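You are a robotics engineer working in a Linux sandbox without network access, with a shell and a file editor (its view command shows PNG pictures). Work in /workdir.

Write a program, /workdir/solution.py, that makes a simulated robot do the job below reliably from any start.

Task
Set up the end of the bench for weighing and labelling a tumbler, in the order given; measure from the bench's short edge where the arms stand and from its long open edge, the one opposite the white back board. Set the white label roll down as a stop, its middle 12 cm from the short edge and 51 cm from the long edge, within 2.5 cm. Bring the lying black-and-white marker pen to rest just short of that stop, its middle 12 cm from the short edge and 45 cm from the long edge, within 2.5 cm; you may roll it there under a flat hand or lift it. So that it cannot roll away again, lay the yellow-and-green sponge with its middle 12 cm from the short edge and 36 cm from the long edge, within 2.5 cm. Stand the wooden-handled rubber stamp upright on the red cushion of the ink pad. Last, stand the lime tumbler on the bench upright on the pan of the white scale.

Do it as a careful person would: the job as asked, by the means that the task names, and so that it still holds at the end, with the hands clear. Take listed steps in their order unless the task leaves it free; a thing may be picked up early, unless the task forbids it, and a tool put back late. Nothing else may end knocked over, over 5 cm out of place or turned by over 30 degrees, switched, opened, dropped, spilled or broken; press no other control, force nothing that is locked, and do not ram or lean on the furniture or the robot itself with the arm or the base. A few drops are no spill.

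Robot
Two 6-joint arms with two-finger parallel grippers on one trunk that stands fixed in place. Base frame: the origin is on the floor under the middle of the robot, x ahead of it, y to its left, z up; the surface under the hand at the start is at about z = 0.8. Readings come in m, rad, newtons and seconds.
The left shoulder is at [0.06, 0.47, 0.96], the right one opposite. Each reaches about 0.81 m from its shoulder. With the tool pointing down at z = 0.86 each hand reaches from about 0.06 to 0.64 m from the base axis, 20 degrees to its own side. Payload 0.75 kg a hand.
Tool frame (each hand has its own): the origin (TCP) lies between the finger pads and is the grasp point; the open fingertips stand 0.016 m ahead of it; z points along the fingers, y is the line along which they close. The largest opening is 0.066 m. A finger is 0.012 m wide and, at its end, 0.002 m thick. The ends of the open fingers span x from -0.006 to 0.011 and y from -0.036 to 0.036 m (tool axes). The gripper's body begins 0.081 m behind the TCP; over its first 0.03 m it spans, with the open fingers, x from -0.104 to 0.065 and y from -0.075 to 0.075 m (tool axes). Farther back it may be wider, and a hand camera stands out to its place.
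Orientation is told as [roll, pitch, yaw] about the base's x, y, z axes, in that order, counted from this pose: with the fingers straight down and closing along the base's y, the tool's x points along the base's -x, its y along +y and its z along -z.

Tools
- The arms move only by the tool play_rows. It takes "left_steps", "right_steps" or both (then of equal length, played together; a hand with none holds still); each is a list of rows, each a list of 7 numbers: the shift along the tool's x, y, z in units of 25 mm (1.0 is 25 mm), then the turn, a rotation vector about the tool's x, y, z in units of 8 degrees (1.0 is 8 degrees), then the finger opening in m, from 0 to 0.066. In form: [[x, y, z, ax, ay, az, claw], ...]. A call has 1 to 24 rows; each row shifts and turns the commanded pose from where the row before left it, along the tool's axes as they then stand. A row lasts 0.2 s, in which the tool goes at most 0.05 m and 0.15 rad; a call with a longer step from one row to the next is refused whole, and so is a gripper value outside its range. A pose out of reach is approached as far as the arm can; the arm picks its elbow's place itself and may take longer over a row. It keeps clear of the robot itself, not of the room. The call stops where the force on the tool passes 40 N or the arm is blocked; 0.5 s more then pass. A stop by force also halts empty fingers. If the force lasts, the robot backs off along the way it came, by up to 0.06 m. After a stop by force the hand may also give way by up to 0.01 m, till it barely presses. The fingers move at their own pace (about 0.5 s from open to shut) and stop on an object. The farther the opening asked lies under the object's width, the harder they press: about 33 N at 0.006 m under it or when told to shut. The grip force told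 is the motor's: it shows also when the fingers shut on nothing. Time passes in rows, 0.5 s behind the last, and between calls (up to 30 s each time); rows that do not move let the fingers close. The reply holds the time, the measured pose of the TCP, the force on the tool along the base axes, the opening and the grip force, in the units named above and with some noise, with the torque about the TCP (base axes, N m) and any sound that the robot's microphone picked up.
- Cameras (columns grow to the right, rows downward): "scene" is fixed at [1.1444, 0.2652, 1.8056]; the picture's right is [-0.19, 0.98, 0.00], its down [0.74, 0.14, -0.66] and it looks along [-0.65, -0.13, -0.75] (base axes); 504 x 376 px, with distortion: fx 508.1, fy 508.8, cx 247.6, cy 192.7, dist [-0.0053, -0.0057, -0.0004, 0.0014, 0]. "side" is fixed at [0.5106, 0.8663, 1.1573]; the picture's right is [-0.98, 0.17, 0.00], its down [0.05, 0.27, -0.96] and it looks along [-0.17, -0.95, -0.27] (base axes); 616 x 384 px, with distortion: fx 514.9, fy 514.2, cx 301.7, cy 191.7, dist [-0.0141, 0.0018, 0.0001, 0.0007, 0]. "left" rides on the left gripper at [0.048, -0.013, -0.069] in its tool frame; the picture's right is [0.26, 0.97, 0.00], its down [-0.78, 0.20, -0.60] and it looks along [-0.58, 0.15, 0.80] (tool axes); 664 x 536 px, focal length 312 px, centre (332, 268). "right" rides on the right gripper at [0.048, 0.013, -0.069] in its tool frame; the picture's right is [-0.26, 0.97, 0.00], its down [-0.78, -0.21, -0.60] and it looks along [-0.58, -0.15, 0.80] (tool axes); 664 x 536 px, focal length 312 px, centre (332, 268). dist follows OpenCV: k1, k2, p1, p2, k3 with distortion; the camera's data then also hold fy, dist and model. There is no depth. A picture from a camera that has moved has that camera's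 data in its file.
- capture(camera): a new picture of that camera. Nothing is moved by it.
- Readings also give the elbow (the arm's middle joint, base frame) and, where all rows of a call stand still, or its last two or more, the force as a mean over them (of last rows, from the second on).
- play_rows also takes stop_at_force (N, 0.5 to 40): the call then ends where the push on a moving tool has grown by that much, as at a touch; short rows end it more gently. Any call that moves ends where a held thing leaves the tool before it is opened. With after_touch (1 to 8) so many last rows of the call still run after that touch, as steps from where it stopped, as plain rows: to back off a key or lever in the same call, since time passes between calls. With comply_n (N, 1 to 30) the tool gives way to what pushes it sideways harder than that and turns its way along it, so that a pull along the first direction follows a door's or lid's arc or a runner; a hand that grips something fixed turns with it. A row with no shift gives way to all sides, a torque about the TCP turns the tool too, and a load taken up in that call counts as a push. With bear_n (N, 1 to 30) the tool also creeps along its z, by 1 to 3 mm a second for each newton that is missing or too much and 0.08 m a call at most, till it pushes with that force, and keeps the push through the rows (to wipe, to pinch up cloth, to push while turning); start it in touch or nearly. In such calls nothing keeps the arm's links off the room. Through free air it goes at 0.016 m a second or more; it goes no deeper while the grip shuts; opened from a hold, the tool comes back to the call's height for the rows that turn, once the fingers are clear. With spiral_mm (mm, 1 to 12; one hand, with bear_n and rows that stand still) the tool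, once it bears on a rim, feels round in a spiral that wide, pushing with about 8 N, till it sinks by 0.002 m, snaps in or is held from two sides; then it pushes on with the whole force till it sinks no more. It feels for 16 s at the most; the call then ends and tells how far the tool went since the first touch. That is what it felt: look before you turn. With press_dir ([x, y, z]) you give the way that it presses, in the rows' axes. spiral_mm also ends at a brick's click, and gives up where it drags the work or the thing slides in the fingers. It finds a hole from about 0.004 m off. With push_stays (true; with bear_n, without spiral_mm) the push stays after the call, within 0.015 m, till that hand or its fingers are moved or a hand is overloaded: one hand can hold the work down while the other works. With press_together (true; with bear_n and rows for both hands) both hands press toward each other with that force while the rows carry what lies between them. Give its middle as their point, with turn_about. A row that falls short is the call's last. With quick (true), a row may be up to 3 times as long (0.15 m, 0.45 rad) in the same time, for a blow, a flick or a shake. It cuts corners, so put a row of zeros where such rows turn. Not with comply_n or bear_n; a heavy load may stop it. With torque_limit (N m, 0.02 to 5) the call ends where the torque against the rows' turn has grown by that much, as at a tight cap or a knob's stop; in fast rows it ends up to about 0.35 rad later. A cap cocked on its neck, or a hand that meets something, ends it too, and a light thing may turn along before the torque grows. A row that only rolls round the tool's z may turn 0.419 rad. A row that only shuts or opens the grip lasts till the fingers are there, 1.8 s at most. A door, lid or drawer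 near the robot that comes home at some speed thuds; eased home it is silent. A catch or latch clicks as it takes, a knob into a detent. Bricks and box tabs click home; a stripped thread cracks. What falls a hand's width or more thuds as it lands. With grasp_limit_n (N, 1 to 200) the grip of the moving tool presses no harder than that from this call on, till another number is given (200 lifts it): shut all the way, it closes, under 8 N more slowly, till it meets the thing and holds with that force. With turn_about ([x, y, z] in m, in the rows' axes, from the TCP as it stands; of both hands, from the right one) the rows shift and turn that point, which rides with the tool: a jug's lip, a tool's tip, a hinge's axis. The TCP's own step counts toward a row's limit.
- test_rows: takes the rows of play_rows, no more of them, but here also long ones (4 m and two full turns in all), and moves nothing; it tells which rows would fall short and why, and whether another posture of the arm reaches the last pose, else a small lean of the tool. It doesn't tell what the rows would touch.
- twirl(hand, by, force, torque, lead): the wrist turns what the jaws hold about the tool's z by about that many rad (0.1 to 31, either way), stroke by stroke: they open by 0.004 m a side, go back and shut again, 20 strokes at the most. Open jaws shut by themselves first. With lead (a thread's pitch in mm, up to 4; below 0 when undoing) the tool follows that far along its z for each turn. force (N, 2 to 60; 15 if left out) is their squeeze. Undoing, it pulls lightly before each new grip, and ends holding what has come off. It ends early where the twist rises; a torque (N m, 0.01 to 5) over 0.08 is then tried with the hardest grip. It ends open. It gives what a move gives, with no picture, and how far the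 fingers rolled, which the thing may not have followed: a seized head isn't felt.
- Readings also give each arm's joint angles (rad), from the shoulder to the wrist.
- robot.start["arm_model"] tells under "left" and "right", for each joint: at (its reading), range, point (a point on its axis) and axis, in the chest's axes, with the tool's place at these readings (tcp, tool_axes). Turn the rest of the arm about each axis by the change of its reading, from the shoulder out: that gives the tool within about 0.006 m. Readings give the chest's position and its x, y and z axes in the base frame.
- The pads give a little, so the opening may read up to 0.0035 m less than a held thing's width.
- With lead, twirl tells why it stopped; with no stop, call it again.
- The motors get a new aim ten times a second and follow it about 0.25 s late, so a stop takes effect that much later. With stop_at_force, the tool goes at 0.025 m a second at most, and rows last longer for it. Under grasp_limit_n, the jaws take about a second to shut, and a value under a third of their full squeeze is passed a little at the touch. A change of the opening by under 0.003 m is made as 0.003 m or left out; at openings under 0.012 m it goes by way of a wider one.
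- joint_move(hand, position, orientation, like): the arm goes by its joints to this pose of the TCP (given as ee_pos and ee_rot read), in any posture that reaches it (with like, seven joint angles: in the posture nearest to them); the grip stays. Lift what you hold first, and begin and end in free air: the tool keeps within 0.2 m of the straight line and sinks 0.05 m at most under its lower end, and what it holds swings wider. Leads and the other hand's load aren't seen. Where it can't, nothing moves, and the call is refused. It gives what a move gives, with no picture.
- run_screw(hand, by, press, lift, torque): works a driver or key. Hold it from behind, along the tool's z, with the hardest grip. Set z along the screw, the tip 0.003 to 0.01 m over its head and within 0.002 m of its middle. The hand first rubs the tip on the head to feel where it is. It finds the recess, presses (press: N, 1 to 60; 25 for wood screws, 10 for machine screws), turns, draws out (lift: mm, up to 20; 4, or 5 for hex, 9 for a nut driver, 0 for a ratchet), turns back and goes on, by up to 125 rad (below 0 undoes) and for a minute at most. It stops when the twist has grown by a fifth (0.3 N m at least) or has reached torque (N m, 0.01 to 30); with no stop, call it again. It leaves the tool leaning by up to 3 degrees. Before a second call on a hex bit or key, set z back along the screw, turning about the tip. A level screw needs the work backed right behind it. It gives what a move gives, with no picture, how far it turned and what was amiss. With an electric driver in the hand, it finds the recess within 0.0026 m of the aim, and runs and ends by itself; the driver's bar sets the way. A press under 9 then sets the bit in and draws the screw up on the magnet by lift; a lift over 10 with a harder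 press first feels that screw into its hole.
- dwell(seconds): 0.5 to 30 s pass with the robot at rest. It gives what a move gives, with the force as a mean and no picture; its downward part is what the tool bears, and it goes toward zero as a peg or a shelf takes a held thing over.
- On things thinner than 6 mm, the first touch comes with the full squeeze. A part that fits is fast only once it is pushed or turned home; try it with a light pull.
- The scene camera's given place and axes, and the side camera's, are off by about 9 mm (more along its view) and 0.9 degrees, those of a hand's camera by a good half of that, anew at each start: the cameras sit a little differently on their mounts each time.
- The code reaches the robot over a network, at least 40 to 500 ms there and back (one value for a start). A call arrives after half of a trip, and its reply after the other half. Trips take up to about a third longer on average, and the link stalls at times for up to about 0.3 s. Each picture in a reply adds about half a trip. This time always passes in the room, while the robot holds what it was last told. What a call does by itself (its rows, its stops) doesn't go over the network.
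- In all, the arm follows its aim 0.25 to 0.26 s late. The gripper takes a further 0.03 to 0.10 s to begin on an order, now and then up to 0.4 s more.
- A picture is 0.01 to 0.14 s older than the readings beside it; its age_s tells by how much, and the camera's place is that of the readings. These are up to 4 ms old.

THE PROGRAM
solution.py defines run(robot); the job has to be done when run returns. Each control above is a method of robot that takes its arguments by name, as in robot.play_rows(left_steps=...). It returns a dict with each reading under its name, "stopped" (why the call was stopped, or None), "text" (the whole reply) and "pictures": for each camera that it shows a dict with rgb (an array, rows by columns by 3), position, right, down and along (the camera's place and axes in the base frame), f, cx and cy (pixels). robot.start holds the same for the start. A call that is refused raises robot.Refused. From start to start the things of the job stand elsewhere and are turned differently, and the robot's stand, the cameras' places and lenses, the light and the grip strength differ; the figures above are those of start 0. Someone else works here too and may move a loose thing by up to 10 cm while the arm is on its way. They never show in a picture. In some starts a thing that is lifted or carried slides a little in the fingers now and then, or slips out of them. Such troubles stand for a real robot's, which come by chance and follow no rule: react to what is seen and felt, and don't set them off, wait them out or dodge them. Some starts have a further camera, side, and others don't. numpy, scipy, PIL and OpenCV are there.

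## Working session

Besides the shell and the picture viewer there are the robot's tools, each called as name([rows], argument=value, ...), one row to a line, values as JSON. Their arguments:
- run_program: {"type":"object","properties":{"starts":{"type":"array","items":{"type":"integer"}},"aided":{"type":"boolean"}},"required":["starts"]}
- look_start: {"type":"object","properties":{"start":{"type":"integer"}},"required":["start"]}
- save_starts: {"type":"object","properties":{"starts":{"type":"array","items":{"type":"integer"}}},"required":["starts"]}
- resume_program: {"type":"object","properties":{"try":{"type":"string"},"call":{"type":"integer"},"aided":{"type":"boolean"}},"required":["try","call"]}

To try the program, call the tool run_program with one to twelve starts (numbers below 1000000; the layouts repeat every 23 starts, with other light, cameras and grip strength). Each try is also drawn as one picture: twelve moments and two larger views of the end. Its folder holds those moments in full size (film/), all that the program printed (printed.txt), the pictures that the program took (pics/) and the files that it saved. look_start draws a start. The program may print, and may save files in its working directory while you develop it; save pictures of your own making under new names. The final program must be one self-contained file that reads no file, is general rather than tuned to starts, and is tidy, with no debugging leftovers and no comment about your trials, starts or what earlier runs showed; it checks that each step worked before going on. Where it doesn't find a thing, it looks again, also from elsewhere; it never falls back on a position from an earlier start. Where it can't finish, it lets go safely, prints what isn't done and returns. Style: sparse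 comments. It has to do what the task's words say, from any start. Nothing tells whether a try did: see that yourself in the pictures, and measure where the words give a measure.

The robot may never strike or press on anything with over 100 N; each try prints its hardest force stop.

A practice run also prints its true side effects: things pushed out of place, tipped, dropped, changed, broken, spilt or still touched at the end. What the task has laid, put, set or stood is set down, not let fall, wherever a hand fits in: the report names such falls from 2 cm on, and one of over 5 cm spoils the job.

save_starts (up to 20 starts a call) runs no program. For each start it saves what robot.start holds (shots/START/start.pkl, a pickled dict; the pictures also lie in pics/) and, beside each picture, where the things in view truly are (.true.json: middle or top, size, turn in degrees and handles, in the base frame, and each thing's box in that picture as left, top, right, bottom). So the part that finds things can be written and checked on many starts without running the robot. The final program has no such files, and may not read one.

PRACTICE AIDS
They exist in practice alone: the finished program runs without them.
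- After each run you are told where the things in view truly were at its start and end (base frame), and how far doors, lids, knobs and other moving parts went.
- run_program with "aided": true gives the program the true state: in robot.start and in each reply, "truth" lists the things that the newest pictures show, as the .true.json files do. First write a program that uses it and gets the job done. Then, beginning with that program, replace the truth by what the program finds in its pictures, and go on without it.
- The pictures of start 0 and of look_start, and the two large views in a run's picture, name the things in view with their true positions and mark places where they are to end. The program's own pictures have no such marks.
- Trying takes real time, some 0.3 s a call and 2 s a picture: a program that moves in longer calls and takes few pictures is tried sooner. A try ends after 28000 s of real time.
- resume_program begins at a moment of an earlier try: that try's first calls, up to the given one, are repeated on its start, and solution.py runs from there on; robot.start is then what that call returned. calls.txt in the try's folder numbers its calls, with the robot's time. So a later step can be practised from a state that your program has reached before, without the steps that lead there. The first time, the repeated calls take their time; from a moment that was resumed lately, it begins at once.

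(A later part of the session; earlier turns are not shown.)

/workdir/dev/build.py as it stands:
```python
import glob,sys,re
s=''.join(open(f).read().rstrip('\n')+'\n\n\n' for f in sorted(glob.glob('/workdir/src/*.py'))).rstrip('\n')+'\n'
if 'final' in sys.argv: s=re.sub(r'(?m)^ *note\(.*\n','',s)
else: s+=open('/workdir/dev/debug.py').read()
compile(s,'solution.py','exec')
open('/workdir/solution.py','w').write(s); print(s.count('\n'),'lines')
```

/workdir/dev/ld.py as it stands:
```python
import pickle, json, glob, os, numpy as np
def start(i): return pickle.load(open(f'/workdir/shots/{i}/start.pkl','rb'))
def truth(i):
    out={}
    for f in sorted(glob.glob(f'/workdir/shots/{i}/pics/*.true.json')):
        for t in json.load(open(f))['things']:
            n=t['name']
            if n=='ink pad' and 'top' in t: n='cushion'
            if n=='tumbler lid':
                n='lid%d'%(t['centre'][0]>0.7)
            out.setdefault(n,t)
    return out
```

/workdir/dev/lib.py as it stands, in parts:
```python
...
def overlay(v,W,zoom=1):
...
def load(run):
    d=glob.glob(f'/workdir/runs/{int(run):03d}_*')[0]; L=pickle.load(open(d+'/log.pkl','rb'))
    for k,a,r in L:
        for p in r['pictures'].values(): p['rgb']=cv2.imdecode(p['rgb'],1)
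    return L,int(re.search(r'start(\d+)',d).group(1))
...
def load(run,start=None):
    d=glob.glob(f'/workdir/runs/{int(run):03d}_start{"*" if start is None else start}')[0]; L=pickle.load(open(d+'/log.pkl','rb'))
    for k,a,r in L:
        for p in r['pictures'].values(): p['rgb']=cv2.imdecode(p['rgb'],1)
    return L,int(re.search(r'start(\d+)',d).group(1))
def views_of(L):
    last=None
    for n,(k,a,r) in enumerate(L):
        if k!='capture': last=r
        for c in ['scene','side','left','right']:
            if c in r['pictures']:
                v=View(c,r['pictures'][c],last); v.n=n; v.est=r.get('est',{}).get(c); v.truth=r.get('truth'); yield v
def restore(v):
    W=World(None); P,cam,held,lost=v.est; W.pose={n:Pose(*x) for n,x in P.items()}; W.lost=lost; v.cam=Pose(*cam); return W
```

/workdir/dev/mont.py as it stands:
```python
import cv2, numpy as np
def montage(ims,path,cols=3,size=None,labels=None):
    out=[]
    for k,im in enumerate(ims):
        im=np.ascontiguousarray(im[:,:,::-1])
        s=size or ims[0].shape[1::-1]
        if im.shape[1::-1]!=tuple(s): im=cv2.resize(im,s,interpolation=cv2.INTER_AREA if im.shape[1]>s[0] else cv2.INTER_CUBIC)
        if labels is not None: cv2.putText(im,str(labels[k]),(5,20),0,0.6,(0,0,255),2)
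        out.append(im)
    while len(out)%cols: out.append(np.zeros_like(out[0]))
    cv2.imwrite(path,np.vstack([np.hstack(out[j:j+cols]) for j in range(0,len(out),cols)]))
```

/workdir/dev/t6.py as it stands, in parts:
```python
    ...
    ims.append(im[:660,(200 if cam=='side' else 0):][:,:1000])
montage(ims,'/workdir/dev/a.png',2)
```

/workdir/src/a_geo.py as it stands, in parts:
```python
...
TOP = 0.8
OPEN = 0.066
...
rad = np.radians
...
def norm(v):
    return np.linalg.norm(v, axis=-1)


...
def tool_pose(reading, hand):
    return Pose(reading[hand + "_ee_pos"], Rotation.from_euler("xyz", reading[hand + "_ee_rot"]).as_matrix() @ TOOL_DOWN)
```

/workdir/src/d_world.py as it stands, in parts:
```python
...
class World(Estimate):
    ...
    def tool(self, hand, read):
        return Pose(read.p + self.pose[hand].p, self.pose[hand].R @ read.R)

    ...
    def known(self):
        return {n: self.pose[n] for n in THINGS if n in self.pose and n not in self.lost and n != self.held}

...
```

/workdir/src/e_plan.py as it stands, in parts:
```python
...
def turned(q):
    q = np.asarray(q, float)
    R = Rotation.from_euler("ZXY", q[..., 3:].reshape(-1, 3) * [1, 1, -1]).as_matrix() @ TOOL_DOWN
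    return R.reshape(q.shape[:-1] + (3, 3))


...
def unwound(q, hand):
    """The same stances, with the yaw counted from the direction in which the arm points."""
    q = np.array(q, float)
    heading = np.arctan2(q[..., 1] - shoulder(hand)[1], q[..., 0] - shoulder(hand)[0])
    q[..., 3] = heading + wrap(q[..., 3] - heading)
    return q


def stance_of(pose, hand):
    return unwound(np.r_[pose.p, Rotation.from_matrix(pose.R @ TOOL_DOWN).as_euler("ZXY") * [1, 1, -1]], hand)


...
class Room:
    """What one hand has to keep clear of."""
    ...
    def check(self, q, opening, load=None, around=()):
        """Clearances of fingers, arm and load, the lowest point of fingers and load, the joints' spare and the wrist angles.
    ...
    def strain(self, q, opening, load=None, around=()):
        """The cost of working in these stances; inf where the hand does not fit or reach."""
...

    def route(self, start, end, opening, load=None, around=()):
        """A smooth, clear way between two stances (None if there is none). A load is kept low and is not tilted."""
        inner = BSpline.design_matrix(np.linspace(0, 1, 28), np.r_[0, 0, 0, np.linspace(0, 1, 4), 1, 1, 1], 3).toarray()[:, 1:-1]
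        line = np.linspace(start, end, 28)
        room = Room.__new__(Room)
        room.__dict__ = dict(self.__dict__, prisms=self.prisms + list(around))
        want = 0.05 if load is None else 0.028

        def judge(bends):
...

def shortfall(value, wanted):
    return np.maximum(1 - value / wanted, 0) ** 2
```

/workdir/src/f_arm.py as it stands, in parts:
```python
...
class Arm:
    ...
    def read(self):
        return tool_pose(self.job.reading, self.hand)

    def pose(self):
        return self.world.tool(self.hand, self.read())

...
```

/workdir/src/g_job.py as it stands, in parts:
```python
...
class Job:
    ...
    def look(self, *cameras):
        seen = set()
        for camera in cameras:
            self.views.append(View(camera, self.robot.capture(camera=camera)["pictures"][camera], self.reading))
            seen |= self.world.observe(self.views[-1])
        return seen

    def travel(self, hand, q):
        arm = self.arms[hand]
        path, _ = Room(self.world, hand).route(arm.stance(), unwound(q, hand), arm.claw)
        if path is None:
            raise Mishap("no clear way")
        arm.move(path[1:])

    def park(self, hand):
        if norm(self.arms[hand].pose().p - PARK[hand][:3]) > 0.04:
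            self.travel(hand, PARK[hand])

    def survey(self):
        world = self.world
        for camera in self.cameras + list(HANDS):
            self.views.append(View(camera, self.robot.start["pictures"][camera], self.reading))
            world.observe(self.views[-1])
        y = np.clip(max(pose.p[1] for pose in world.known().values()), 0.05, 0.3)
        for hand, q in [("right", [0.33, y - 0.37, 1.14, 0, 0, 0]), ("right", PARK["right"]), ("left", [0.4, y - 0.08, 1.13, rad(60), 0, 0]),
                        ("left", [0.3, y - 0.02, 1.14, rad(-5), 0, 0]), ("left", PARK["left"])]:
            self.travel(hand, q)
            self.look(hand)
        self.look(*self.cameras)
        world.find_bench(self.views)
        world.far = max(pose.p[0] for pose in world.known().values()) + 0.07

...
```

run_program(starts=[3,0,5,7], aided=true)

```text
start 3: the program ran to its end; ended at 15 s after 5 calls; force stops 0; side effects: none; picture: runs/007_start3/film.png
truly, at the start (base frame, m): label roll middle [0.395, -0.317, 0.822], turned 14.0 degrees; marker pen middle [0.431, 0.001, 0.809], turned 0.0 degrees; sponge middle [0.427, 0.164, 0.816]; rubber stamp middle [0.472, -0.252, 0.839], turned 116.0 degrees; ink pad top [0.655, -0.299, 0.814], turned -57.0 degrees; lime travel tumbler middle [0.491, -0.109, 0.897], turned 90.0 degrees; kitchen scale pan top [0.652, -0.048, 0.818], turned -180.0 degrees; tumbler lid middle [0.491, -0.109, 0.985], turned 90.0 degrees; kitchen scale tare button middle [0.597, 0.056, 0.819], slid to -0.0 (shut 0.0, open 0.002); ink pad middle [0.685, -0.279, 0.808], turned -57.0 degrees; kitchen scale middle [0.652, -0.03, 0.809], turned -180.0 degrees; tumbler lid middle [0.827, -0.3, 0.985], turned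 180.0 degrees
truly, at the end (base frame, m): label roll middle [0.395, -0.317, 0.822], turned 14.0 degrees; marker pen middle [0.431, 0.001, 0.809], turned 0.0 degrees; sponge middle [0.427, 0.164, 0.816]; rubber stamp middle [0.472, -0.252, 0.839], turned 116.0 degrees; ink pad top [0.655, -0.299, 0.814], turned -57.0 degrees; lime travel tumbler middle [0.491, -0.109, 0.897], turned 90.0 degrees; kitchen scale pan top [0.652, -0.048, 0.818], turned -180.0 degrees; tumbler lid middle [0.491, -0.109, 0.985], turned 90.0 degrees; kitchen scale tare button middle [0.597, 0.056, 0.819], slid to -0.0 (shut 0.0, open 0.002); kitchen scale middle [0.652, -0.03, 0.809], turned -180.0 degrees
truly, parts that move: kitchen scale tare button slides from 0 (shut) to 2 (open) mm: -0 at the start, -0 to -0 on the way, -0 at the end
Traceback (most recent call last):
  File "solution.py", line 1332, in run
    try: _run(_spy)
         ~~~~^^^^^^
  File "solution.py", line 1296, in run
    job.survey()
    ~~~~~~~~~~^^
  File "solution.py", line 1117, in survey
    self.travel(hand, q)
    ~~~~~~~~~~~^^^^^^^^^
  File "solution.py", line 1103, in travel
    arm.move(path[1:])
    ~~~~~~~~^^^^^^^^^^
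  File "solution.py", line 1037, in move
    raise Mishap(stopped)
<run_path>.Mishap: out of reach

calls 5 pictures 2 cpu 2

start 0: the program ran to its end; ended at 4 s after 1 calls; force stops 0; side effects: none; picture: runs/007_start0/film.png
truly, at the start (base frame, m): label roll middle [0.36, 0.04, 0.822], turned 33.0 degrees; marker pen middle [0.35, 0.25, 0.809], turned 0.0 degrees; sponge middle [0.441, 0.328, 0.816]; rubber stamp middle [0.452, 0.058, 0.839], turned -94.0 degrees; ink pad top [0.529, -0.04, 0.814], turned -87.0 degrees; lime travel tumbler middle [0.429, 0.138, 0.897], turned -86.0 degrees; kitchen scale pan top [0.605, 0.172, 0.818], turned 180.0 degrees; tumbler lid middle [0.429, 0.138, 0.985], turned -86.0 degrees; ink pad middle [0.565, -0.038, 0.808], turned -87.0 degrees; kitchen scale tare button middle [0.55, 0.276, 0.819], slid to -0.0 (shut 0.0, open 0.002); kitchen scale middle [0.605, 0.19, 0.809], turned 180.0 degrees; tumbler lid middle [0.78, -0.08, 0.985], turned 180.0 degrees
truly, at the end (base frame, m): label roll middle [0.36, 0.04, 0.822], turned 33.0 degrees; marker pen middle [0.35, 0.25, 0.809], turned 0.0 degrees; sponge middle [0.441, 0.328, 0.816]; rubber stamp middle [0.452, 0.058, 0.839], turned -94.0 degrees; ink pad top [0.529, -0.04, 0.814], turned -87.0 degrees; lime travel tumbler middle [0.429, 0.138, 0.897], turned -86.0 degrees; kitchen scale pan top [0.605, 0.172, 0.818], turned 180.0 degrees; tumbler lid middle [0.429, 0.138, 0.985], turned -86.0 degrees; ink pad middle [0.565, -0.038, 0.808], turned -87.0 degrees; kitchen scale tare button middle [0.55, 0.276, 0.819], slid to -0.0 (shut 0.0, open 0.002); kitchen scale middle [0.605, 0.19, 0.809], turned 180.0 degrees
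truly, parts that move: kitchen scale tare button slides from 0 (shut) to 2 (open) mm: -0 at the start, -0 to -0 on the way, -0 at the end
Traceback (most recent call last):
  File "solution.py", line 1332, in run
    try: _run(_spy)
         ~~~~^^^^^^
  File "solution.py", line 1296, in run
    job.survey()
    ~~~~~~~~~~^^
  File "solution.py", line 1117, in survey
    self.travel(hand, q)
    ~~~~~~~~~~~^^^^^^^^^
  File "solution.py", line 1103, in travel
    arm.move(path[1:])
    ~~~~~~~~^^^^^^^^^^
  File "solution.py", line 1037, in move
    raise Mishap(stopped)
<run_path>.Mishap: out of reach

calls 1 pictures 0 cpu 2

start 5: the program ran to its end; ended at 13 s after 5 calls; force stops 0; side effects: none; picture: runs/007_start5/film.png
truly, at the start (base frame, m): label roll middle [0.445, -0.326, 0.822], turned 51.0 degrees; marker pen middle [0.406, -0.102, 0.809], turned 0.0 degrees; sponge middle [0.584, 0.115, 0.816]; rubber stamp middle [0.489, -0.213, 0.839], turned -132.0 degrees; ink pad top [0.616, -0.422, 0.814], turned -15.0 degrees; lime travel tumbler middle [0.539, -0.12, 0.897], turned -90.0 degrees; kitchen scale pan top [0.664, -0.148, 0.818], turned 180.0 degrees; tumbler lid middle [0.539, -0.12, 0.985], turned -90.0 degrees; ink pad middle [0.626, -0.387, 0.808], turned -15.0 degrees; kitchen scale tare button middle [0.609, -0.044, 0.819], slid to -0.0 (shut 0.0, open 0.002)
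truly, at the end (base frame, m): label roll middle [0.445, -0.326, 0.822], turned 51.0 degrees; marker pen middle [0.406, -0.102, 0.809], turned 0.0 degrees; sponge middle [0.584, 0.115, 0.816]; rubber stamp middle [0.489, -0.213, 0.839], turned -132.0 degrees; ink pad top [0.616, -0.422, 0.814], turned -15.0 degrees; lime travel tumbler middle [0.539, -0.12, 0.897], turned -90.0 degrees; kitchen scale pan top [0.664, -0.148, 0.818], turned 180.0 degrees; tumbler lid middle [0.539, -0.12, 0.985], turned -90.0 degrees; kitchen scale tare button middle [0.609, -0.044, 0.819], slid to -0.0 (shut 0.0, open 0.002)
truly, parts that move: kitchen scale tare button slides from 0 (shut) to 2 (open) mm: -0 at the start, -0 to -0 on the way, -0 at the end
Traceback (most recent call last):
  File "solution.py", line 1332, in run
    try: _run(_spy)
         ~~~~^^^^^^
  File "solution.py", line 1296, in run
    job.survey()
    ~~~~~~~~~~^^
  File "solution.py", line 1117, in survey
    self.travel(hand, q)
    ~~~~~~~~~~~^^^^^^^^^
  File "solution.py", line 1103, in travel
    arm.move(path[1:])
    ~~~~~~~~^^^^^^^^^^
  File "solution.py", line 1037, in move
    raise Mishap(stopped)
<run_path>.Mishap: out of reach

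calls 5 pictures 2 cpu 2

start 7: the program ran to its end; ended at 13 s after 5 calls; force stops 0; side effects: none; picture: runs/007_start7/film.png
truly, at the start (base frame, m): label roll middle [0.263, -0.369, 0.822], turned 61.0 degrees; marker pen middle [0.375, -0.078, 0.809], turned 0.0 degrees; sponge middle [0.509, 0.056, 0.816]; rubber stamp middle [0.512, -0.325, 0.839], turned -23.0 degrees; ink pad top [0.714, -0.337, 0.814], turned 116.0 degrees; lime travel tumbler middle [0.502, -0.22, 0.897], turned 0.0 degrees; kitchen scale pan top [0.661, -0.148, 0.818], turned -180.0 degrees; tumbler lid middle [0.502, -0.22, 0.985], turned 0.0 degrees; kitchen scale tare button middle [0.606, -0.044, 0.819], slid to -0.0 (shut 0.0, open 0.002); kitchen scale middle [0.661, -0.13, 0.809], turned -180.0 degrees
truly, at the end (base frame, m): label roll middle [0.263, -0.369, 0.822], turned 61.0 degrees; marker pen middle [0.375, -0.078, 0.809], turned 0.0 degrees; sponge middle [0.509, 0.056, 0.816]; rubber stamp middle [0.512, -0.325, 0.839], turned -23.0 degrees; ink pad top [0.714, -0.337, 0.814], turned 116.0 degrees; lime travel tumbler middle [0.502, -0.22, 0.897], turned 0.0 degrees; kitchen scale pan top [0.661, -0.148, 0.818], turned -180.0 degrees; tumbler lid middle [0.502, -0.22, 0.985], turned 0.0 degrees; kitchen scale tare button middle [0.606, -0.044, 0.819], slid to -0.0 (shut 0.0, open 0.002); kitchen scale middle [0.661, -0.13, 0.809], turned -180.0 degrees
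truly, parts that move: kitchen scale tare button slides from 0 (shut) to 2 (open) mm: -0 at the start, -0 to -0 on the way, -0 at the end
Traceback (most recent call last):
  File "solution.py", line 1332, in run
    try: _run(_spy)
         ~~~~^^^^^^
  File "solution.py", line 1296, in run
    job.survey()
    ~~~~~~~~~~^^
  File "solution.py", line 1117, in survey
    self.travel(hand, q)
    ~~~~~~~~~~~^^^^^^^^^
  File "solution.py", line 1103, in travel
    arm.move(path[1:])
    ~~~~~~~~^^^^^^^^^^
  File "solution.py", line 1037, in move
    raise Mishap(stopped)
<run_path>.Mishap: out of reach

calls 5 pictures 2 cpu 2
```

```bash
cd /workdir; export OMP_NUM_THREADS=1 OPENBLAS_NUM_THREADS=1; cat > /tmp/m.py <<'E'
exec(open('/workdir/dev/lib.py').read())
for i in (0,3,5,7):
    L,_=load(7,i); k,a,r=L[-1]
    h=list(a)[0][:-6]
    print(i,len(a[h+'_steps']),[l for l in r['text'].split('\n') if 'reach' in l],r[h+'_ee_pos'],r[h+'_joint angles'])
    print('  from',L[-2][2].get(h+'_ee_pos') or L[-3][2].get(h+'_ee_pos'),L[0][2][h+'_joint angles'])
    print(np.round(a[h+'_steps'][:6],2))
E
python /tmp/m.py
```

```text
0 12 ['right hand out of reach, approached as far as the arm can: row 8 (row 8: joint 5 at its end (1 is at the shoulder); short by 0.005 m and 0.0 rad)'] [0.3321, -0.0789, 1.1364] [0.956, 0.635, 0.0, 0.333, 0.019, 2.157, 0.935]
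  from [0.3475, -0.0671, 1.02] [0.951, 0.513, 0.0, 0.967, 0.0, 1.676, 0.949]
[[ 0.16 -0.03 -0.13 -0.    0.16 -0.21  0.07]
 [ 0.43 -0.02 -0.34  0.    0.3  -0.42  0.07]
 [ 0.32  0.1  -0.54 -0.05 -0.33  0.15  0.07]
 [-0.06 -0.42 -0.87 -0.04 -0.2  -0.07  0.07]
 [ 0.01 -0.45 -0.86 -0.03 -0.03 -0.13  0.07]
 [ 0.04 -0.13 -0.94 -0.03  0.02  0.08  0.07]]
3 23 ['left hand out of reach, approached as far as the arm can: row 18 (row 18: joint 5 at its end (1 is at the shoulder); short by 0.011 m and 0.035 rad)'] [0.3937, 0.1101, 1.1178] [0.81, 0.724, 0.0, 0.236, 0.042, 2.175, 1.983]
  from [0.347, 0.07, 1.019] [0.948, 0.501, 0.0, 0.986, 0.002, 1.669, 0.946]
[[ 0.28  0.    0.19 -0.01 -0.25 -0.18  0.07]
 [ 0.51 -0.11  0.02 -0.03 -0.63 -0.06  0.07]
 [-0.11 -0.21 -0.66  0.04 -0.29  0.53  0.07]
 [-0.56  0.11 -0.77  0.01  0.34  0.41  0.07]
 [-0.21  0.35 -0.12 -0.05  0.47 -0.37  0.07]
 [-0.14  0.29 -0.03 -0.02  0.34 -0.5   0.07]]
5 22 ['left hand out of reach, approached as far as the arm can: row 16 (row 16: joint 5 at its end (1 is at the shoulder); short by 0.011 m and 0.017 rad)'] [0.3754, 0.0794, 1.1052] [0.874, 0.726, 0.0, 0.283, 0.051, 2.11, 1.873]
  from [0.29, 0.0176, 1.0647] [1.1, 0.639, 0.0, 0.599, 0.0, 1.92, 1.098]
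[[-0.   -0.09  0.55 -0.01  0.03  0.3   0.07]
 [ 0.05 -0.17  1.1  -0.02  0.08  0.57  0.07]
 [ 0.42 -0.1   0.96 -0.03  0.24  0.32  0.07]
 [ 0.59  0.07 -0.1   0.03  0.27 -0.57  0.07]
 [ 0.29  0.09 -0.27  0.07  0.14 -0.7   0.07]
 [ 0.1   0.06 -0.21  0.09  0.09 -0.75  0.07]]
7 24 ['left hand out of reach, approached as far as the arm can: row 17 (row 17: the arm is stretched; short by 0.023 m and 0.035 rad)'] [0.3503, 0.0338, 1.0801] [0.963, 0.784, 0.0, 0.267, 0.061, 2.042, 2.007]
  from [0.354, 0.0273, 1.0199] [0.986, 0.724, 0.0, 0.6, 0.0, 1.831, 0.984]
[[ 0.16 -0.03  0.51 -0.01  0.02  0.32  0.07]
 [ 0.37 -0.06  1.01 -0.03  0.06  0.6   0.07]
 [ 0.56 -0.08  0.91 -0.02  0.13  0.41  0.07]
 [ 0.82 -0.1   0.29  0.03  0.24 -0.37  0.07]
 [ 0.46 -0.04 -0.2   0.07  0.16 -0.67  0.07]
 [ 0.28 -0.03 -0.26  0.09  0.11 -0.72  0.07]]
```

```bash
cd /workdir; export OMP_NUM_THREADS=1 OPENBLAS_NUM_THREADS=1; python - <<'E'
p='src/e_plan.py'; s=open(p).read()
a=s.index('    def route('); b=s.index('def shortfall')
s=s[:a]+'''    def judge(self, q, opening, load):
        """The costs of several ways, and which of them are clear."""
        near, arm, low, spare, angles = self.check(q, opening, load)
        gap, metric = np.minimum(near, low), q * [1, 1, 1, 0.06, 0.15, 0.15]
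        steps = norm(np.diff(metric, axis=1)) + 0.03 * norm(np.diff(angles, axis=1))
        pain = 3 * shortfall(gap, 0.05 if load is None else 0.028) + 3 * shortfall(arm, 0.055) + 2 * shortfall(spare, 0.2)
        if load is not None:
            pain += np.maximum(low - 0.035, 0) / 0.008
        worst = np.minimum.reduce([gap, arm - 0.005, spare / 10 + 0.004])
        fault = np.maximum(np.minimum(0.006, worst[:, [0, -1]].min(1) - 0.002)[:, None] - worst, 0)
        cost = (steps + (0.01 + steps) * (pain[:, 1:] + pain[:, :-1]) / 2).sum(1)
        return cost + 300 * fault.sum(1) + 300 * (np.diff(metric, 2, axis=1) ** 2).sum((1, 2)), fault.max(1) < 0.001

    def route(self, start, end, opening, load=None):
        """A smooth, clear way between two stances (None if there is none), and its cost. A load is kept low and level."""
        inner = BSpline.design_matrix(np.linspace(0, 1, 28), np.r_[0, 0, 0, np.linspace(0, 1, 4), 1, 1, 1], 3).toarray()[:, 1:-1]
        line = np.linspace(start, end, 28)
        scale = np.array([0.07, 0.07, 0.07, 0.5, 0, 0.3] if load is None else [0.06, 0.06, 0.012, 0.5, 0, 0])
        rng = np.random.default_rng(0)

        def judge(bends):
            return self.judge(line + inner @ (bends * scale), opening, load)

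        def fittest(bends):
            return bends[np.argsort(judge(bends)[0])[:5]]

        best = np.zeros((1, 4, 6))
        for size, count in ((1.3, 240), (0.6, 120), (0.3, 80)):
            noise = (rng.normal(size=(count, 1, 6)) + 0.6 * rng.normal(size=(count, 4, 6))) * (rng.random((count, 1, 6)) < 0.7)
            best = fittest(np.concatenate([best, best[rng.integers(len(best), size=count)] + size * noise]))
        best, probes = best[0], np.eye(24).reshape(24, 4, 6)
        for reach in np.geomspace(0.15, 0.02, 14):
            slope = (judge(best + reach * probes)[0] - judge(best - reach * probes)[0]).reshape(4, 6)
            best = fittest(best - np.r_[0, np.geomspace(0.01, 1, 9)][:, None, None] * slope / (np.linalg.norm(slope) + 1e-9))[0]
        cost, clear = judge(best[None])
        return (line + inner @ (best * scale), cost[0]) if clear[0] else (None, np.inf)

    def viewpoint(self, point, yaw):
        """A stance from which the hand's camera sees a point ahead of the fingertips, looking about that way."""
        turn, pitch, far = (a.ravel() for a in np.meshgrid(rad(np.arange(-180, 180, 15)), rad([-10, 0, 12, 25, 40]), [0.38, 0.33, 0.28, 0.23]))
        q = np.c_[np.tile(point, (len(far), 1)), yaw + turn, 0 * far, pitch]
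        q[:, :3] -= (turned(q) @ ([0.048, 0, -0.069] + far[:, None] * [-0.33, 0, 0.944])[..., None])[..., 0]
        cost = 2 * self.strain(q, OPEN) + np.abs(turn) + np.abs(pitch) + 8 * (0.38 - far)
        ok = np.isfinite(cost)
        cost[ok] += 20 * shortfall(self.check(q[ok], OPEN)[0], 0.06) if ok.any() else 0
        return q[cost.argmin()] if ok.any() else None


'''+s[b:]
open(p,'w').write(s)
p='src/g_job.py'; s=open(p).read()
a=s.index('        y = np.clip(max'); b=s.index('        self.look(*self.cameras)\n        world.find_bench')
s=s[:a]+'''        y = np.clip(max(pose.p[1] for pose in world.known().values()), 0.05, 0.3)
        for hand, spots in (("right", [(0.4, y - 0.37, 0)]), ("left", [(0.42, y + 0.06, 60), (0.35, y + 0.02, -5)])):
            for x, y_spot, yaw in spots:
                self.travel(hand, Room(world, hand).viewpoint([x, y_spot, TOP], rad(yaw)))
                self.look(hand)
            self.park(hand)
            self.look(hand)
'''+s[b:]
open(p,'w').write(s)
E
cat > /tmp/m.py <<'E'
exec(open('/workdir/dev/lib.py').read())
import time
for i in (0,3,5,7):
    W,V=pickle.load(open(f'/tmp/wv{i}.pkl','rb')); s=start(i)
    y = np.clip(max(pose.p[1] for pose in W.known().values()), 0.05, 0.3)
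    for hand, spots in (("right", [(0.4, y - 0.37, 0)]), ("left", [(0.42, y + 0.06, 60), (0.35, y + 0.02, -5)])):
        q0=stance_of(W.tool(hand,tool_pose(s,hand)),hand)
        for x,ys,yaw in spots:
            R=Room(W,hand); q=unwound(R.viewpoint([x,ys,TOP],rad(yaw)),hand); t=time.time(); path,c=R.route(q0,q,OPEN); q0=q
            print(i,hand,np.round(q,2),round(c,2),R.spare(path).min().round(2),'%.1fs'%(time.time()-t))
print(np.round(path[::3],3))
E
python /tmp/m.py; python dev/build.py
```

```text
0 right [ 0.26 -0.07  1.07  0.    0.    0.21] 0.11 0.3 0.4s
0 left [0.38 0.29 1.09 1.05 0.   0.  ] 0.18 0.4 0.4s
0 left [ 0.27  0.33  1.09 -0.09  0.    0.  ] 0.16 0.41 0.4s
3 right [ 0.32 -0.2   1.09  0.    0.    0.  ] 0.12 0.46 0.4s
3 left [0.38 0.16 1.09 1.05 0.   0.  ] 0.17 0.32 0.4s
3 left [ 0.27  0.19  1.09 -0.09  0.    0.  ] 0.16 0.33 0.4s
5 right [ 0.32 -0.25  1.09 -0.    0.    0.  ] 0.24 0.38 0.4s
5 left [0.35 0.15 1.09 0.52 0.   0.  ] 0.18 0.04 0.4s
5 left [ 0.27  0.15  1.09 -0.09  0.    0.  ] 0.1 0.37 0.4s
7 right [ 0.32 -0.31  1.09 -0.    0.    0.  ] 0.09 0.5 0.4s
7 left [0.34 0.12 1.09 0.   0.   0.  ] 0.15 0.05 0.4s
7 left [ 0.27  0.08  1.09 -0.09  0.    0.  ] 0.08 0.34 0.4s
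[[ 3.43e-01  1.16e-01  1.09e+00  0.00e+00  0.00e+00  0.00e+00]
 [ 3.35e-01  1.12e-01  1.09e+00 -7.00e-03  0.00e+00 -0.00e+00]
 [ 3.27e-01  1.08e-01  1.09e+00 -1.60e-02  0.00e+00 -1.00e-03]
 [ 3.19e-01  1.05e-01  1.09e+00 -2.70e-02  0.00e+00 -1.00e-03]
 [ 3.12e-01  1.01e-01  1.09e+00 -3.70e-02  0.00e+00 -1.00e-03]
 [ 3.04e-01  9.70e-02  1.09e+00 -4.70e-02  0.00e+00 -1.00e-03]
 [ 2.96e-01  9.30e-02  1.09e+00 -5.80e-02  0.00e+00 -1.00e-03]
 [ 2.89e-01  9.00e-02  1.09e+00 -6.80e-02  0.00e+00 -1.00e-03]
 [ 2.81e-01  8.60e-02  1.09e+00 -7.90e-02  0.00e+00 -1.00e-03]
 [ 2.73e-01  8.30e-02  1.09e+00 -8.70e-02  0.00e+00  0.00e+00]]
1350 lines
```

run_program(starts=[3,0,5,7], aided=true)

```text
start 3: the program ran to its end; ended at 294 s after 133 calls; force stops 1, the hardest at 40 N; side effects: tumbler is still touched; picture: runs/008_start3/film.png
truly, at the start (base frame, m): label roll middle [0.395, -0.317, 0.822], turned 14.0 degrees; marker pen middle [0.431, 0.001, 0.809], turned 0.0 degrees; sponge middle [0.427, 0.164, 0.816]; rubber stamp middle [0.472, -0.252, 0.839], turned 116.0 degrees; ink pad top [0.655, -0.299, 0.814], turned -57.0 degrees; lime travel tumbler middle [0.491, -0.109, 0.897], turned 90.0 degrees; kitchen scale pan top [0.652, -0.048, 0.818], turned -180.0 degrees; tumbler lid middle [0.491, -0.109, 0.985], turned 90.0 degrees; kitchen scale tare button middle [0.597, 0.056, 0.819], slid to -0.0 (shut 0.0, open 0.002); ink pad middle [0.685, -0.279, 0.808], turned -57.0 degrees; kitchen scale middle [0.652, -0.03, 0.809], turned -180.0 degrees; tumbler lid middle [0.827, -0.3, 0.985], turned 180.0 degrees
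truly, at the end (base frame, m): label roll middle [0.357, -0.16, 0.822], turned 76.0 degrees; marker pen middle [0.35, -0.09, 0.809], turned 6.0 degrees; sponge middle [0.419, 0.108, 0.816]; rubber stamp middle [0.658, -0.294, 0.853], turned 112.0 degrees; ink pad top [0.655, -0.299, 0.814], turned -57.0 degrees; lime travel tumbler middle [0.656, -0.043, 0.952], turned 110.0 degrees; kitchen scale pan top [0.652, -0.048, 0.818], turned -180.0 degrees; tumbler lid middle [0.654, -0.045, 1.04], turned 110.0 degrees; kitchen scale middle [0.652, -0.03, 0.809], turned -180.0 degrees; kitchen scale tare button middle [0.597, 0.056, 0.819], slid to -0.0 (shut 0.0, open 0.002); flask box middle [0.872, -0.135, 0.975], turned -2.0 degrees; right counter flask box lid middle [0.872, -0.139, 1.128], turned to -0.0 degrees (shut 0.0, open 170.0); tumbler lid middle [0.827, -0.3, 0.985], turned 180.0 degrees; ink pad middle [0.685, -0.279, 0.808], turned -57.0 degrees; travel tumbler middle [0.827, -0.3, 0.897], turned 180.0 degrees; flask box middle [0.997, -0.135, 0.975], turned 0.0 degrees
truly, parts that move: kitchen scale tare button slides from 0 (shut) to 2 (open) mm: -0 at the start, -0 to -0 on the way, -0 at the end; top drawer unit drawer slides from 0 (shut) to 455 (open) mm: 0 at the start, 0 to 0 on the way, 0 at the end; right counter flask box lid turns from 0 (shut) to 170 (open) degrees: -0 at the start, -0 to -0 on the way, -0 at the end
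t call last):
  File "solution.py", line 1346, in run
    try: _run(_spy)
         ~~~~^^^^^^
  File "solution.py", line 1312, in run
    job.bring(name)
    ~~~~~~~~~^^^^^^
  File "solution.py", line 1303, in bring
    self.put(plan)
    ~~~~~~~~^^^^^^
  File "solution.py", line 1276, in put
    arm.move(path[1:], 0.02)
    ~~~~~~~~^^^^^^^^^^^^^^^^
  File "solution.py", line 1049, in move
    raise Mishap(stopped)
<run_path>.Mishap: stopped in row 17 (right hand): the force on the tool passed its limit at 40 N (the readings are from after the stop); the commanded pose is now the measured one

calls 133 pictures 39 cpu 27

start 0: the program ran to its end; ended at 333 s after 153 calls; force stops 0; side effects: none; picture: runs/008_start0/film.png
truly, at the start (base frame, m): label roll middle [0.36, 0.04, 0.822], turned 33.0 degrees; marker pen middle [0.35, 0.25, 0.809], turned 0.0 degrees; sponge middle [0.441, 0.328, 0.816]; rubber stamp middle [0.452, 0.058, 0.839], turned -94.0 degrees; ink pad top [0.529, -0.04, 0.814], turned -87.0 degrees; lime travel tumbler middle [0.429, 0.138, 0.897], turned -86.0 degrees; kitchen scale pan top [0.605, 0.172, 0.818], turned 180.0 degrees; tumbler lid middle [0.429, 0.138, 0.985], turned -86.0 degrees; ink pad middle [0.565, -0.038, 0.808], turned -87.0 degrees; kitchen scale tare button middle [0.55, 0.276, 0.819], slid to -0.0 (shut 0.0, open 0.002); kitchen scale middle [0.605, 0.19, 0.809], turned 180.0 degrees; tumbler lid middle [0.78, -0.08, 0.985], turned 180.0 degrees
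truly, at the end (base frame, m): label roll middle [0.353, -0.105, 0.822], turned -7.0 degrees; marker pen middle [0.348, -0.04, 0.809], turned 1.0 degrees; sponge middle [0.347, 0.041, 0.833]; rubber stamp middle [0.534, -0.033, 0.853], turned -93.0 degrees; ink pad top [0.529, -0.04, 0.814], turned -87.0 degrees; lime travel tumbler middle [0.613, 0.181, 0.915], turned -84.0 degrees; kitchen scale pan top [0.605, 0.172, 0.818], turned 180.0 degrees; tumbler lid middle [0.613, 0.181, 1.003], turned -84.0 degrees; kitchen scale tare button middle [0.55, 0.276, 0.819], slid to -0.0 (shut 0.0, open 0.002)
truly, parts that move: kitchen scale tare button slides from 0 (shut) to 2 (open) mm: -0 at the start, -0 to -0 on the way, -0 at the end; right counter flask box lid turns from 0 (shut) to 170 (open) degrees: -0 at the start, -0 to -0 on the way, -0 at the end
calls 153 pictures 44 cpu 32

start 5: the program ran to its end; ended at 151 s after 86 calls; force stops 0; side effects: sponge is still touched; picture: runs/008_start5/film.png
truly, at the start (base frame, m): label roll middle [0.445, -0.326, 0.822], turned 51.0 degrees; marker pen middle [0.406, -0.102, 0.809], turned 0.0 degrees; sponge middle [0.584, 0.115, 0.816]; rubber stamp middle [0.489, -0.213, 0.839], turned -132.0 degrees; ink pad top [0.616, -0.422, 0.814], turned -15.0 degrees; lime travel tumbler middle [0.539, -0.12, 0.897], turned -90.0 degrees; kitchen scale pan top [0.664, -0.148, 0.818], turned 180.0 degrees; tumbler lid middle [0.539, -0.12, 0.985], turned -90.0 degrees; ink pad middle [0.626, -0.387, 0.808], turned -15.0 degrees; kitchen scale tare button middle [0.609, -0.044, 0.819], slid to -0.0 (shut 0.0, open 0.002)
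truly, at the end (base frame, m): label roll middle [0.349, -0.255, 0.822], turned 52.0 degrees; marker pen middle [0.351, -0.19, 0.809], turned 0.0 degrees; sponge middle [0.512, 0.028, 0.835]; rubber stamp middle [0.489, -0.213, 0.839], turned -132.0 degrees; ink pad top [0.616, -0.422, 0.814], turned -15.0 degrees; lime travel tumbler middle [0.539, -0.12, 0.897], turned -90.0 degrees; kitchen scale pan top [0.664, -0.148, 0.818], turned 180.0 degrees; kitchen scale tare button middle [0.609, -0.044, 0.819], slid to -0.0 (shut 0.0, open 0.002); tumbler lid middle [0.539, -0.12, 0.985], turned -90.0 degrees; kitchen scale middle [0.664, -0.13, 0.809], turned 180.0 degrees
truly, parts that move: kitchen scale tare button slides from 0 (shut) to 2 (open) mm: -0 at the start, -0 to -0 on the way, -0 at the end; top drawer unit drawer slides from 0 (shut) to 455 (open) mm: 0 at the start, 0 to 0 on the way, 0 at the end
Traceback (most recent call last):
  File "solution.py", line 1346, in run
    try: _run(_spy)
         ~~~~^^^^^^
  File "solution.py", line 1312, in run
    job.bring(name)
    ~~~~~~~~~^^^^^^
  File "solution.py", line 1303, in bring
    self.put(plan)
    ~~~~~~~~^^^^^^
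  File "solution.py", line 1276, in put
    arm.move(path[1:], 0.02)
    ~~~~~~~~^^^^^^^^^^^^^^^^
  File "solution.py", line 1049, in move
    raise Mishap(stopped)
<run_path>.Mishap: stopped in row 9 (left hand): the held thing left the tool; the commanded pose is now the measured one

calls 86 pictures 25 cpu 19

start 7: the program ran to its end; ended at 268 s after 149 calls; force stops 0; side effects: none; picture: runs/008_start7/film.png
truly, at the start (base frame, m): label roll middle [0.263, -0.369, 0.822], turned 61.0 degrees; marker pen middle [0.375, -0.078, 0.809], turned 0.0 degrees; sponge middle [0.509, 0.056, 0.816]; rubber stamp middle [0.512, -0.325, 0.839], turned -23.0 degrees; ink pad top [0.714, -0.337, 0.814], turned 116.0 degrees; lime travel tumbler middle [0.502, -0.22, 0.897], turned 0.0 degrees; kitchen scale pan top [0.661, -0.148, 0.818], turned -180.0 degrees; tumbler lid middle [0.502, -0.22, 0.985], turned 0.0 degrees; kitchen scale tare button middle [0.606, -0.044, 0.819], slid to -0.0 (shut 0.0, open 0.002); kitchen scale middle [0.661, -0.13, 0.809], turned -180.0 degrees
truly, at the end (base frame, m): label roll middle [0.353, -0.263, 0.822], turned 62.0 degrees; marker pen middle [0.35, -0.198, 0.809], turned 0.0 degrees; sponge middle [0.488, -0.04, 0.816]; rubber stamp middle [0.719, -0.331, 0.853], turned -62.0 degrees; ink pad top [0.714, -0.337, 0.814], turned 116.0 degrees; lime travel tumbler middle [0.663, -0.142, 0.915], turned -20.0 degrees; kitchen scale pan top [0.661, -0.148, 0.818], turned 180.0 degrees
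truly, parts that move: kitchen scale tare button slides from 0 (shut) to 2 (open) mm: -0 at the start, -0 to -0 on the way, -0 at the end; top drawer unit drawer slides from 0 (shut) to 455 (open) mm: 0 at the start, 0 to 0 on the way, 0 at the end; right counter flask box lid turns from 0 (shut) to 170 (open) degrees: -0 at the start, -0 to -0 on the way, -0 at the end; middle counter flask box lid turns from 0 (shut) to 170 (open) degrees: -0 at the start, -0 to -0 on the way, -0 at the end
calls 149 pictures 44 cpu 31
```

```bash
cd /workdir; grep -v option runs/008_start3/notes.txt | head -80 | cut -c1-170 | sed -E 's/([0-9]\.[0-9])[0-9]+/\1/g;' | sed -n 12,80p; grep -h "gripped\|lifted\|carried" runs/008_start*/notes.txt | cut -c1-60 | paste - - - | awk '{print $3,$7,$14}' | tr '\n' ';'
```

```text
 12 PLAN roll right
 15   look right rost [0, -4, 0] [2.2, 3.0, -1.5]
 15   miss [17.4, -20.8, -50.9, 3.1, -40.9, 32.1]
 18   look right ro [-1, -5, -2] [1.8, 2.3, -1.3]
 18   miss [0.9, 1.1, 1.2, 5.3, 14.6, -4.2]
 21   down None [-1.8, -3.5, -3.7, -7.8, 1.9, 6.7] [0.8, 2.5, 5.4]
 23   look right ro [-2, -5, -2] [1.5, 1.8, -0.9]
 23   before grip [0.5, 0.8, 0.3, 7.4, 10.7, -7.1]
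 24   gripped 0.0 33.0
 25   lifted 0.0 [4.9, 3.9, 16.0, 25.2, -37.2, -8.1]
 26   look right  [-2, -5, -2] [1.5, 1.8, -0.9]
 27   carried 0.0 [-4.0, 1.3, -1.7, 4.6, 14.1, 14.5]
 28   look scene pespstpatusc
 29   look right tu [-2, -8, -2] [0.6, 1.7, -1.3]
 32   set stopped in row 10 (right hand): the force on the tool changed by as much as was asked; the commanded pose now lies on the row's line, as far along as the tool g
 36   look right rostpatu [0, -8, -2] [0.3, 1.6, -1.2]
 36 PLACED roll True [4.7, 1.7, 0.0]
 36 PLAN pen right
 38   look right pespTUsc [0, -4, 0] [0.9, 2.0, -0.5]
 38   miss [27.0, -4.3, -64.3, -22.4, 0.7, -18.3]
 41   look right petusc [1, -3, 0] [0.9, 1.9, -0.1]
 41   miss [-0.9, 0.3, -0.4, 0.9, 4.4, 7.1]
 44   down None [0.9, 1.5, 0.1, 5.3, -5.3, -0.9] [-13.5, -21.6, 3.7]
 45   look right pesc [1, -3, -1] [0.7, 1.8, -0.6]
 45   before grip [0.3, 1.1, 0.7, 9.1, -3.1, 1.4]
 46   gripped 0.0 32.6
 47   lifted 0.0 [1.4, 4.0, 23.3, 28.2, -18.5, -1.9]
 48   look right  [1, -3, -1] [0.7, 1.8, -0.6]
 49   carried 0.0 [-2.7, -1.3, -9.0, -6.5, 9.5, 4.5]
 50   look scene rospstpatusc
 51   look right ro [0, -7, -1] [0.5, 1.8, -0.6]
 54   set stopped in row 6 (right hand): the force on the tool changed by as much as was asked; the commanded pose now lies on the row's line, as far along as the tool go
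 58   look right pepatu [0, -7, 0] [0.6, 1.8, -0.5]
 58 PLACED pen True [-1.0, 5.8, -0.0]
 58 PLAN sponge left
 61   look left spsc [-3, -4, 1] [-2.4, -0.1, -3.8]
 61   miss [14.0, 3.2, -61.5, -12.1, -42.8, -15.9]
 66   look left sp [-2, -4, 1] [-2.1, -0.3, -3.6]
 66   miss [0.0, -2.2, 3.2, -12.1, -0.7, -8.0]
 71   down None [-2.9, 5.9, -19.1, 28.4, 24.3, 7.5] [1.2, -2.4, 6.8]
 73   look left  [-2, -4, 1] [-2.1, -0.3, -3.6]
 73   before grip [-2.4, -1.2, 1.3, 1.6, 3.3, -1.7]
 74   gripped 0.0 0.1
 75   lifted 0.0 [6.5, -5.6, 21.7, -30.9, -32.7, -2.7]
 76   look left  [-2, -4, 1] [-2.1, -0.3, -3.6]
 77   carried 0.0 [-5.1, 0.4, -20.0, 22.9, 25.3, 3.2]
 78   look scene ropestpatusc
 79   look left sc [-4, -4, -1] [-2.5, 0.6, -4.2]
 82   set None [1.4, 0.8, 2.8, 6.4, -0.6, 0.2] [2.7, -5.3, 5.7]
 86   look left SPsc [-5, -6, -2] [-2.3, 1.0, -4.1]
 86 PLACED sponge False [69.0, 115.6, 0.0]
 86 PLAN stamp right
 89   look right stpa [-1, -7, -1] [0.8, 1.8, -0.9]
 89   miss [38.9, -11.0, -48.0, 2.7, -0.8, 5.4]
 94   look right stpa [0, -8, -1] [0.9, 1.6, -1.1]
 94   miss [-2.6, 0.7, -0.2, -1.8, 9.7, 3.6]
100   down None [0.9, 0.4, -3.6, -6.2, 6.9, -0.7] [-4.8, -4.4, 3.1]
102   look right stpa [0, -8, -2] [1.3, 1.4, -1.1]
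102   before grip [-0.0, 1.7, -0.7, -7.7, 6.3, 1.3]
103   gripped 0.0 32.8
104   lifted 0.0 [1.7, 1.6, 18.3, 23.3, -28.6, 2.4]
105   look right  [0, -8, -2] [1.3, 1.4, -1.1]
106   carried 0.0 [-0.0, -1.8, -13.7, -18.2, 13.9, -2.5]
107   look scene ropesppatusc
108   look right  [0, -8, -2] [1.3, 1.4, -1.1]
111   set stopped in row 6 (right hand): the force on the tool changed by as much as was asked; the commanded pose now lies on the row's line, as far along as the tool go
115   look right st [2, -10, -1] [1.4, 3.2, -1.1]
115 PLACED stamp True [2.4, 0.3, 0.0]
115 PLAN tumbler right
0.0567 0.0567 30;0.0154 0.0154 carried;0.04 0.04 85;0.0295 0.0295 113;0.0553 0.0553 carried;0.0567 0.0567 27;0.0154 0.0154 49;0.0399 0.0399 carried;0.0297 0.0297 106;0.0528 0.0528 27;0.0566 16.6163, -0.1145,;0.0156 33.7427, -4.7979,;0.0409 -25.0329, lifted;0.0568 -1.143, lifted;0.0155 -8.5384, lifted;0.0399 28.8705, lifted;0.0297 -4.8835, lifted;0.0541 -10.7758, ;
```

View /workdir/runs/008_start3/film.png

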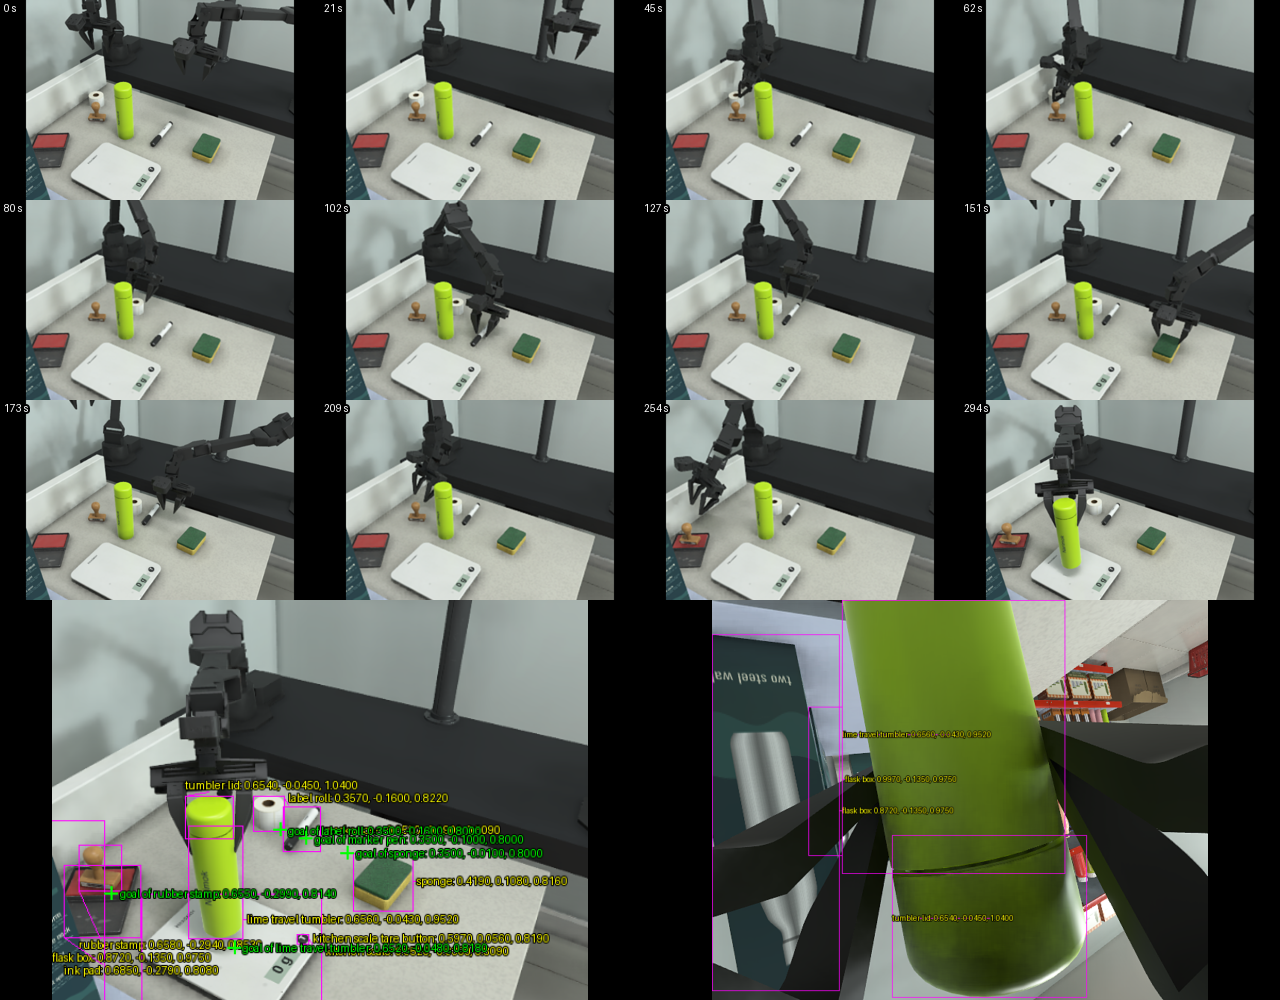

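```bash
cd /workdir; export OMP_NUM_THREADS=1 OPENBLAS_NUM_THREADS=1; cat > /tmp/m.py <<'E'
exec(open('/workdir/dev/lib.py').read())
ims=[];labs=[]
for i in (3,0,5,7):
    L,_=load(8,i); N=open(f'/workdir/runs/008_start{i}/notes.txt').read().split('\n')
    a=[int(l.split()[0]) for l in N if 'PLAN sponge' in l][0]
    V=[v for v in views_of(L) if v.n>a and v.name=='left'][:4]
    for v in V[1:]: ims.append(overlay(v,restore(v)));labs.append('%d:%d'%(i,v.n))
    print(i,[re.sub(r'(\.\d)\d+',r'\1',l) for l in N if l and a<int(l.split()[0] if l.split()[0].isdigit() else 0)<a+20 and ('down' in l or 'before' in l)])
montage(ims,'/workdir/dev/a.png',3,(531,429),labs)
E
python /tmp/m.py
```

```text
3 [' 71   down None [-2.9, 5.9, -19.1, 28.4, 24.3, 7.5] [1.2, -2.4, 6.8]', ' 73   before grip [-2.4, -1.2, 1.3, 1.6, 3.3, -1.7]']
0 [' 78   down None [-5.4, 3.9, -16.4, 14.8, 35.0, 4.4] [1.3, -0.3, 8.7]', ' 80   before grip [0.6, -0.9, 3.3, -1.8, 1.7, 1.3]']
5 [' 80   down None [1.5, 2.8, -16.9, 12.1, 14.3, -2.3] [-15.7, 13.4, 4.2]', ' 82   before grip [-70.3, -13.9, -3.8, 2.1, 10.1, 288.3]']
7 [' 75   down None [2.3, 2.7, -15.5, 15.3, 11.7, 0.1] [-8.8, 10.4, 5.1]', ' 77   before grip [-0.4, -0.3, 2.5, -2.3, -0.0, 4.6]']
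```

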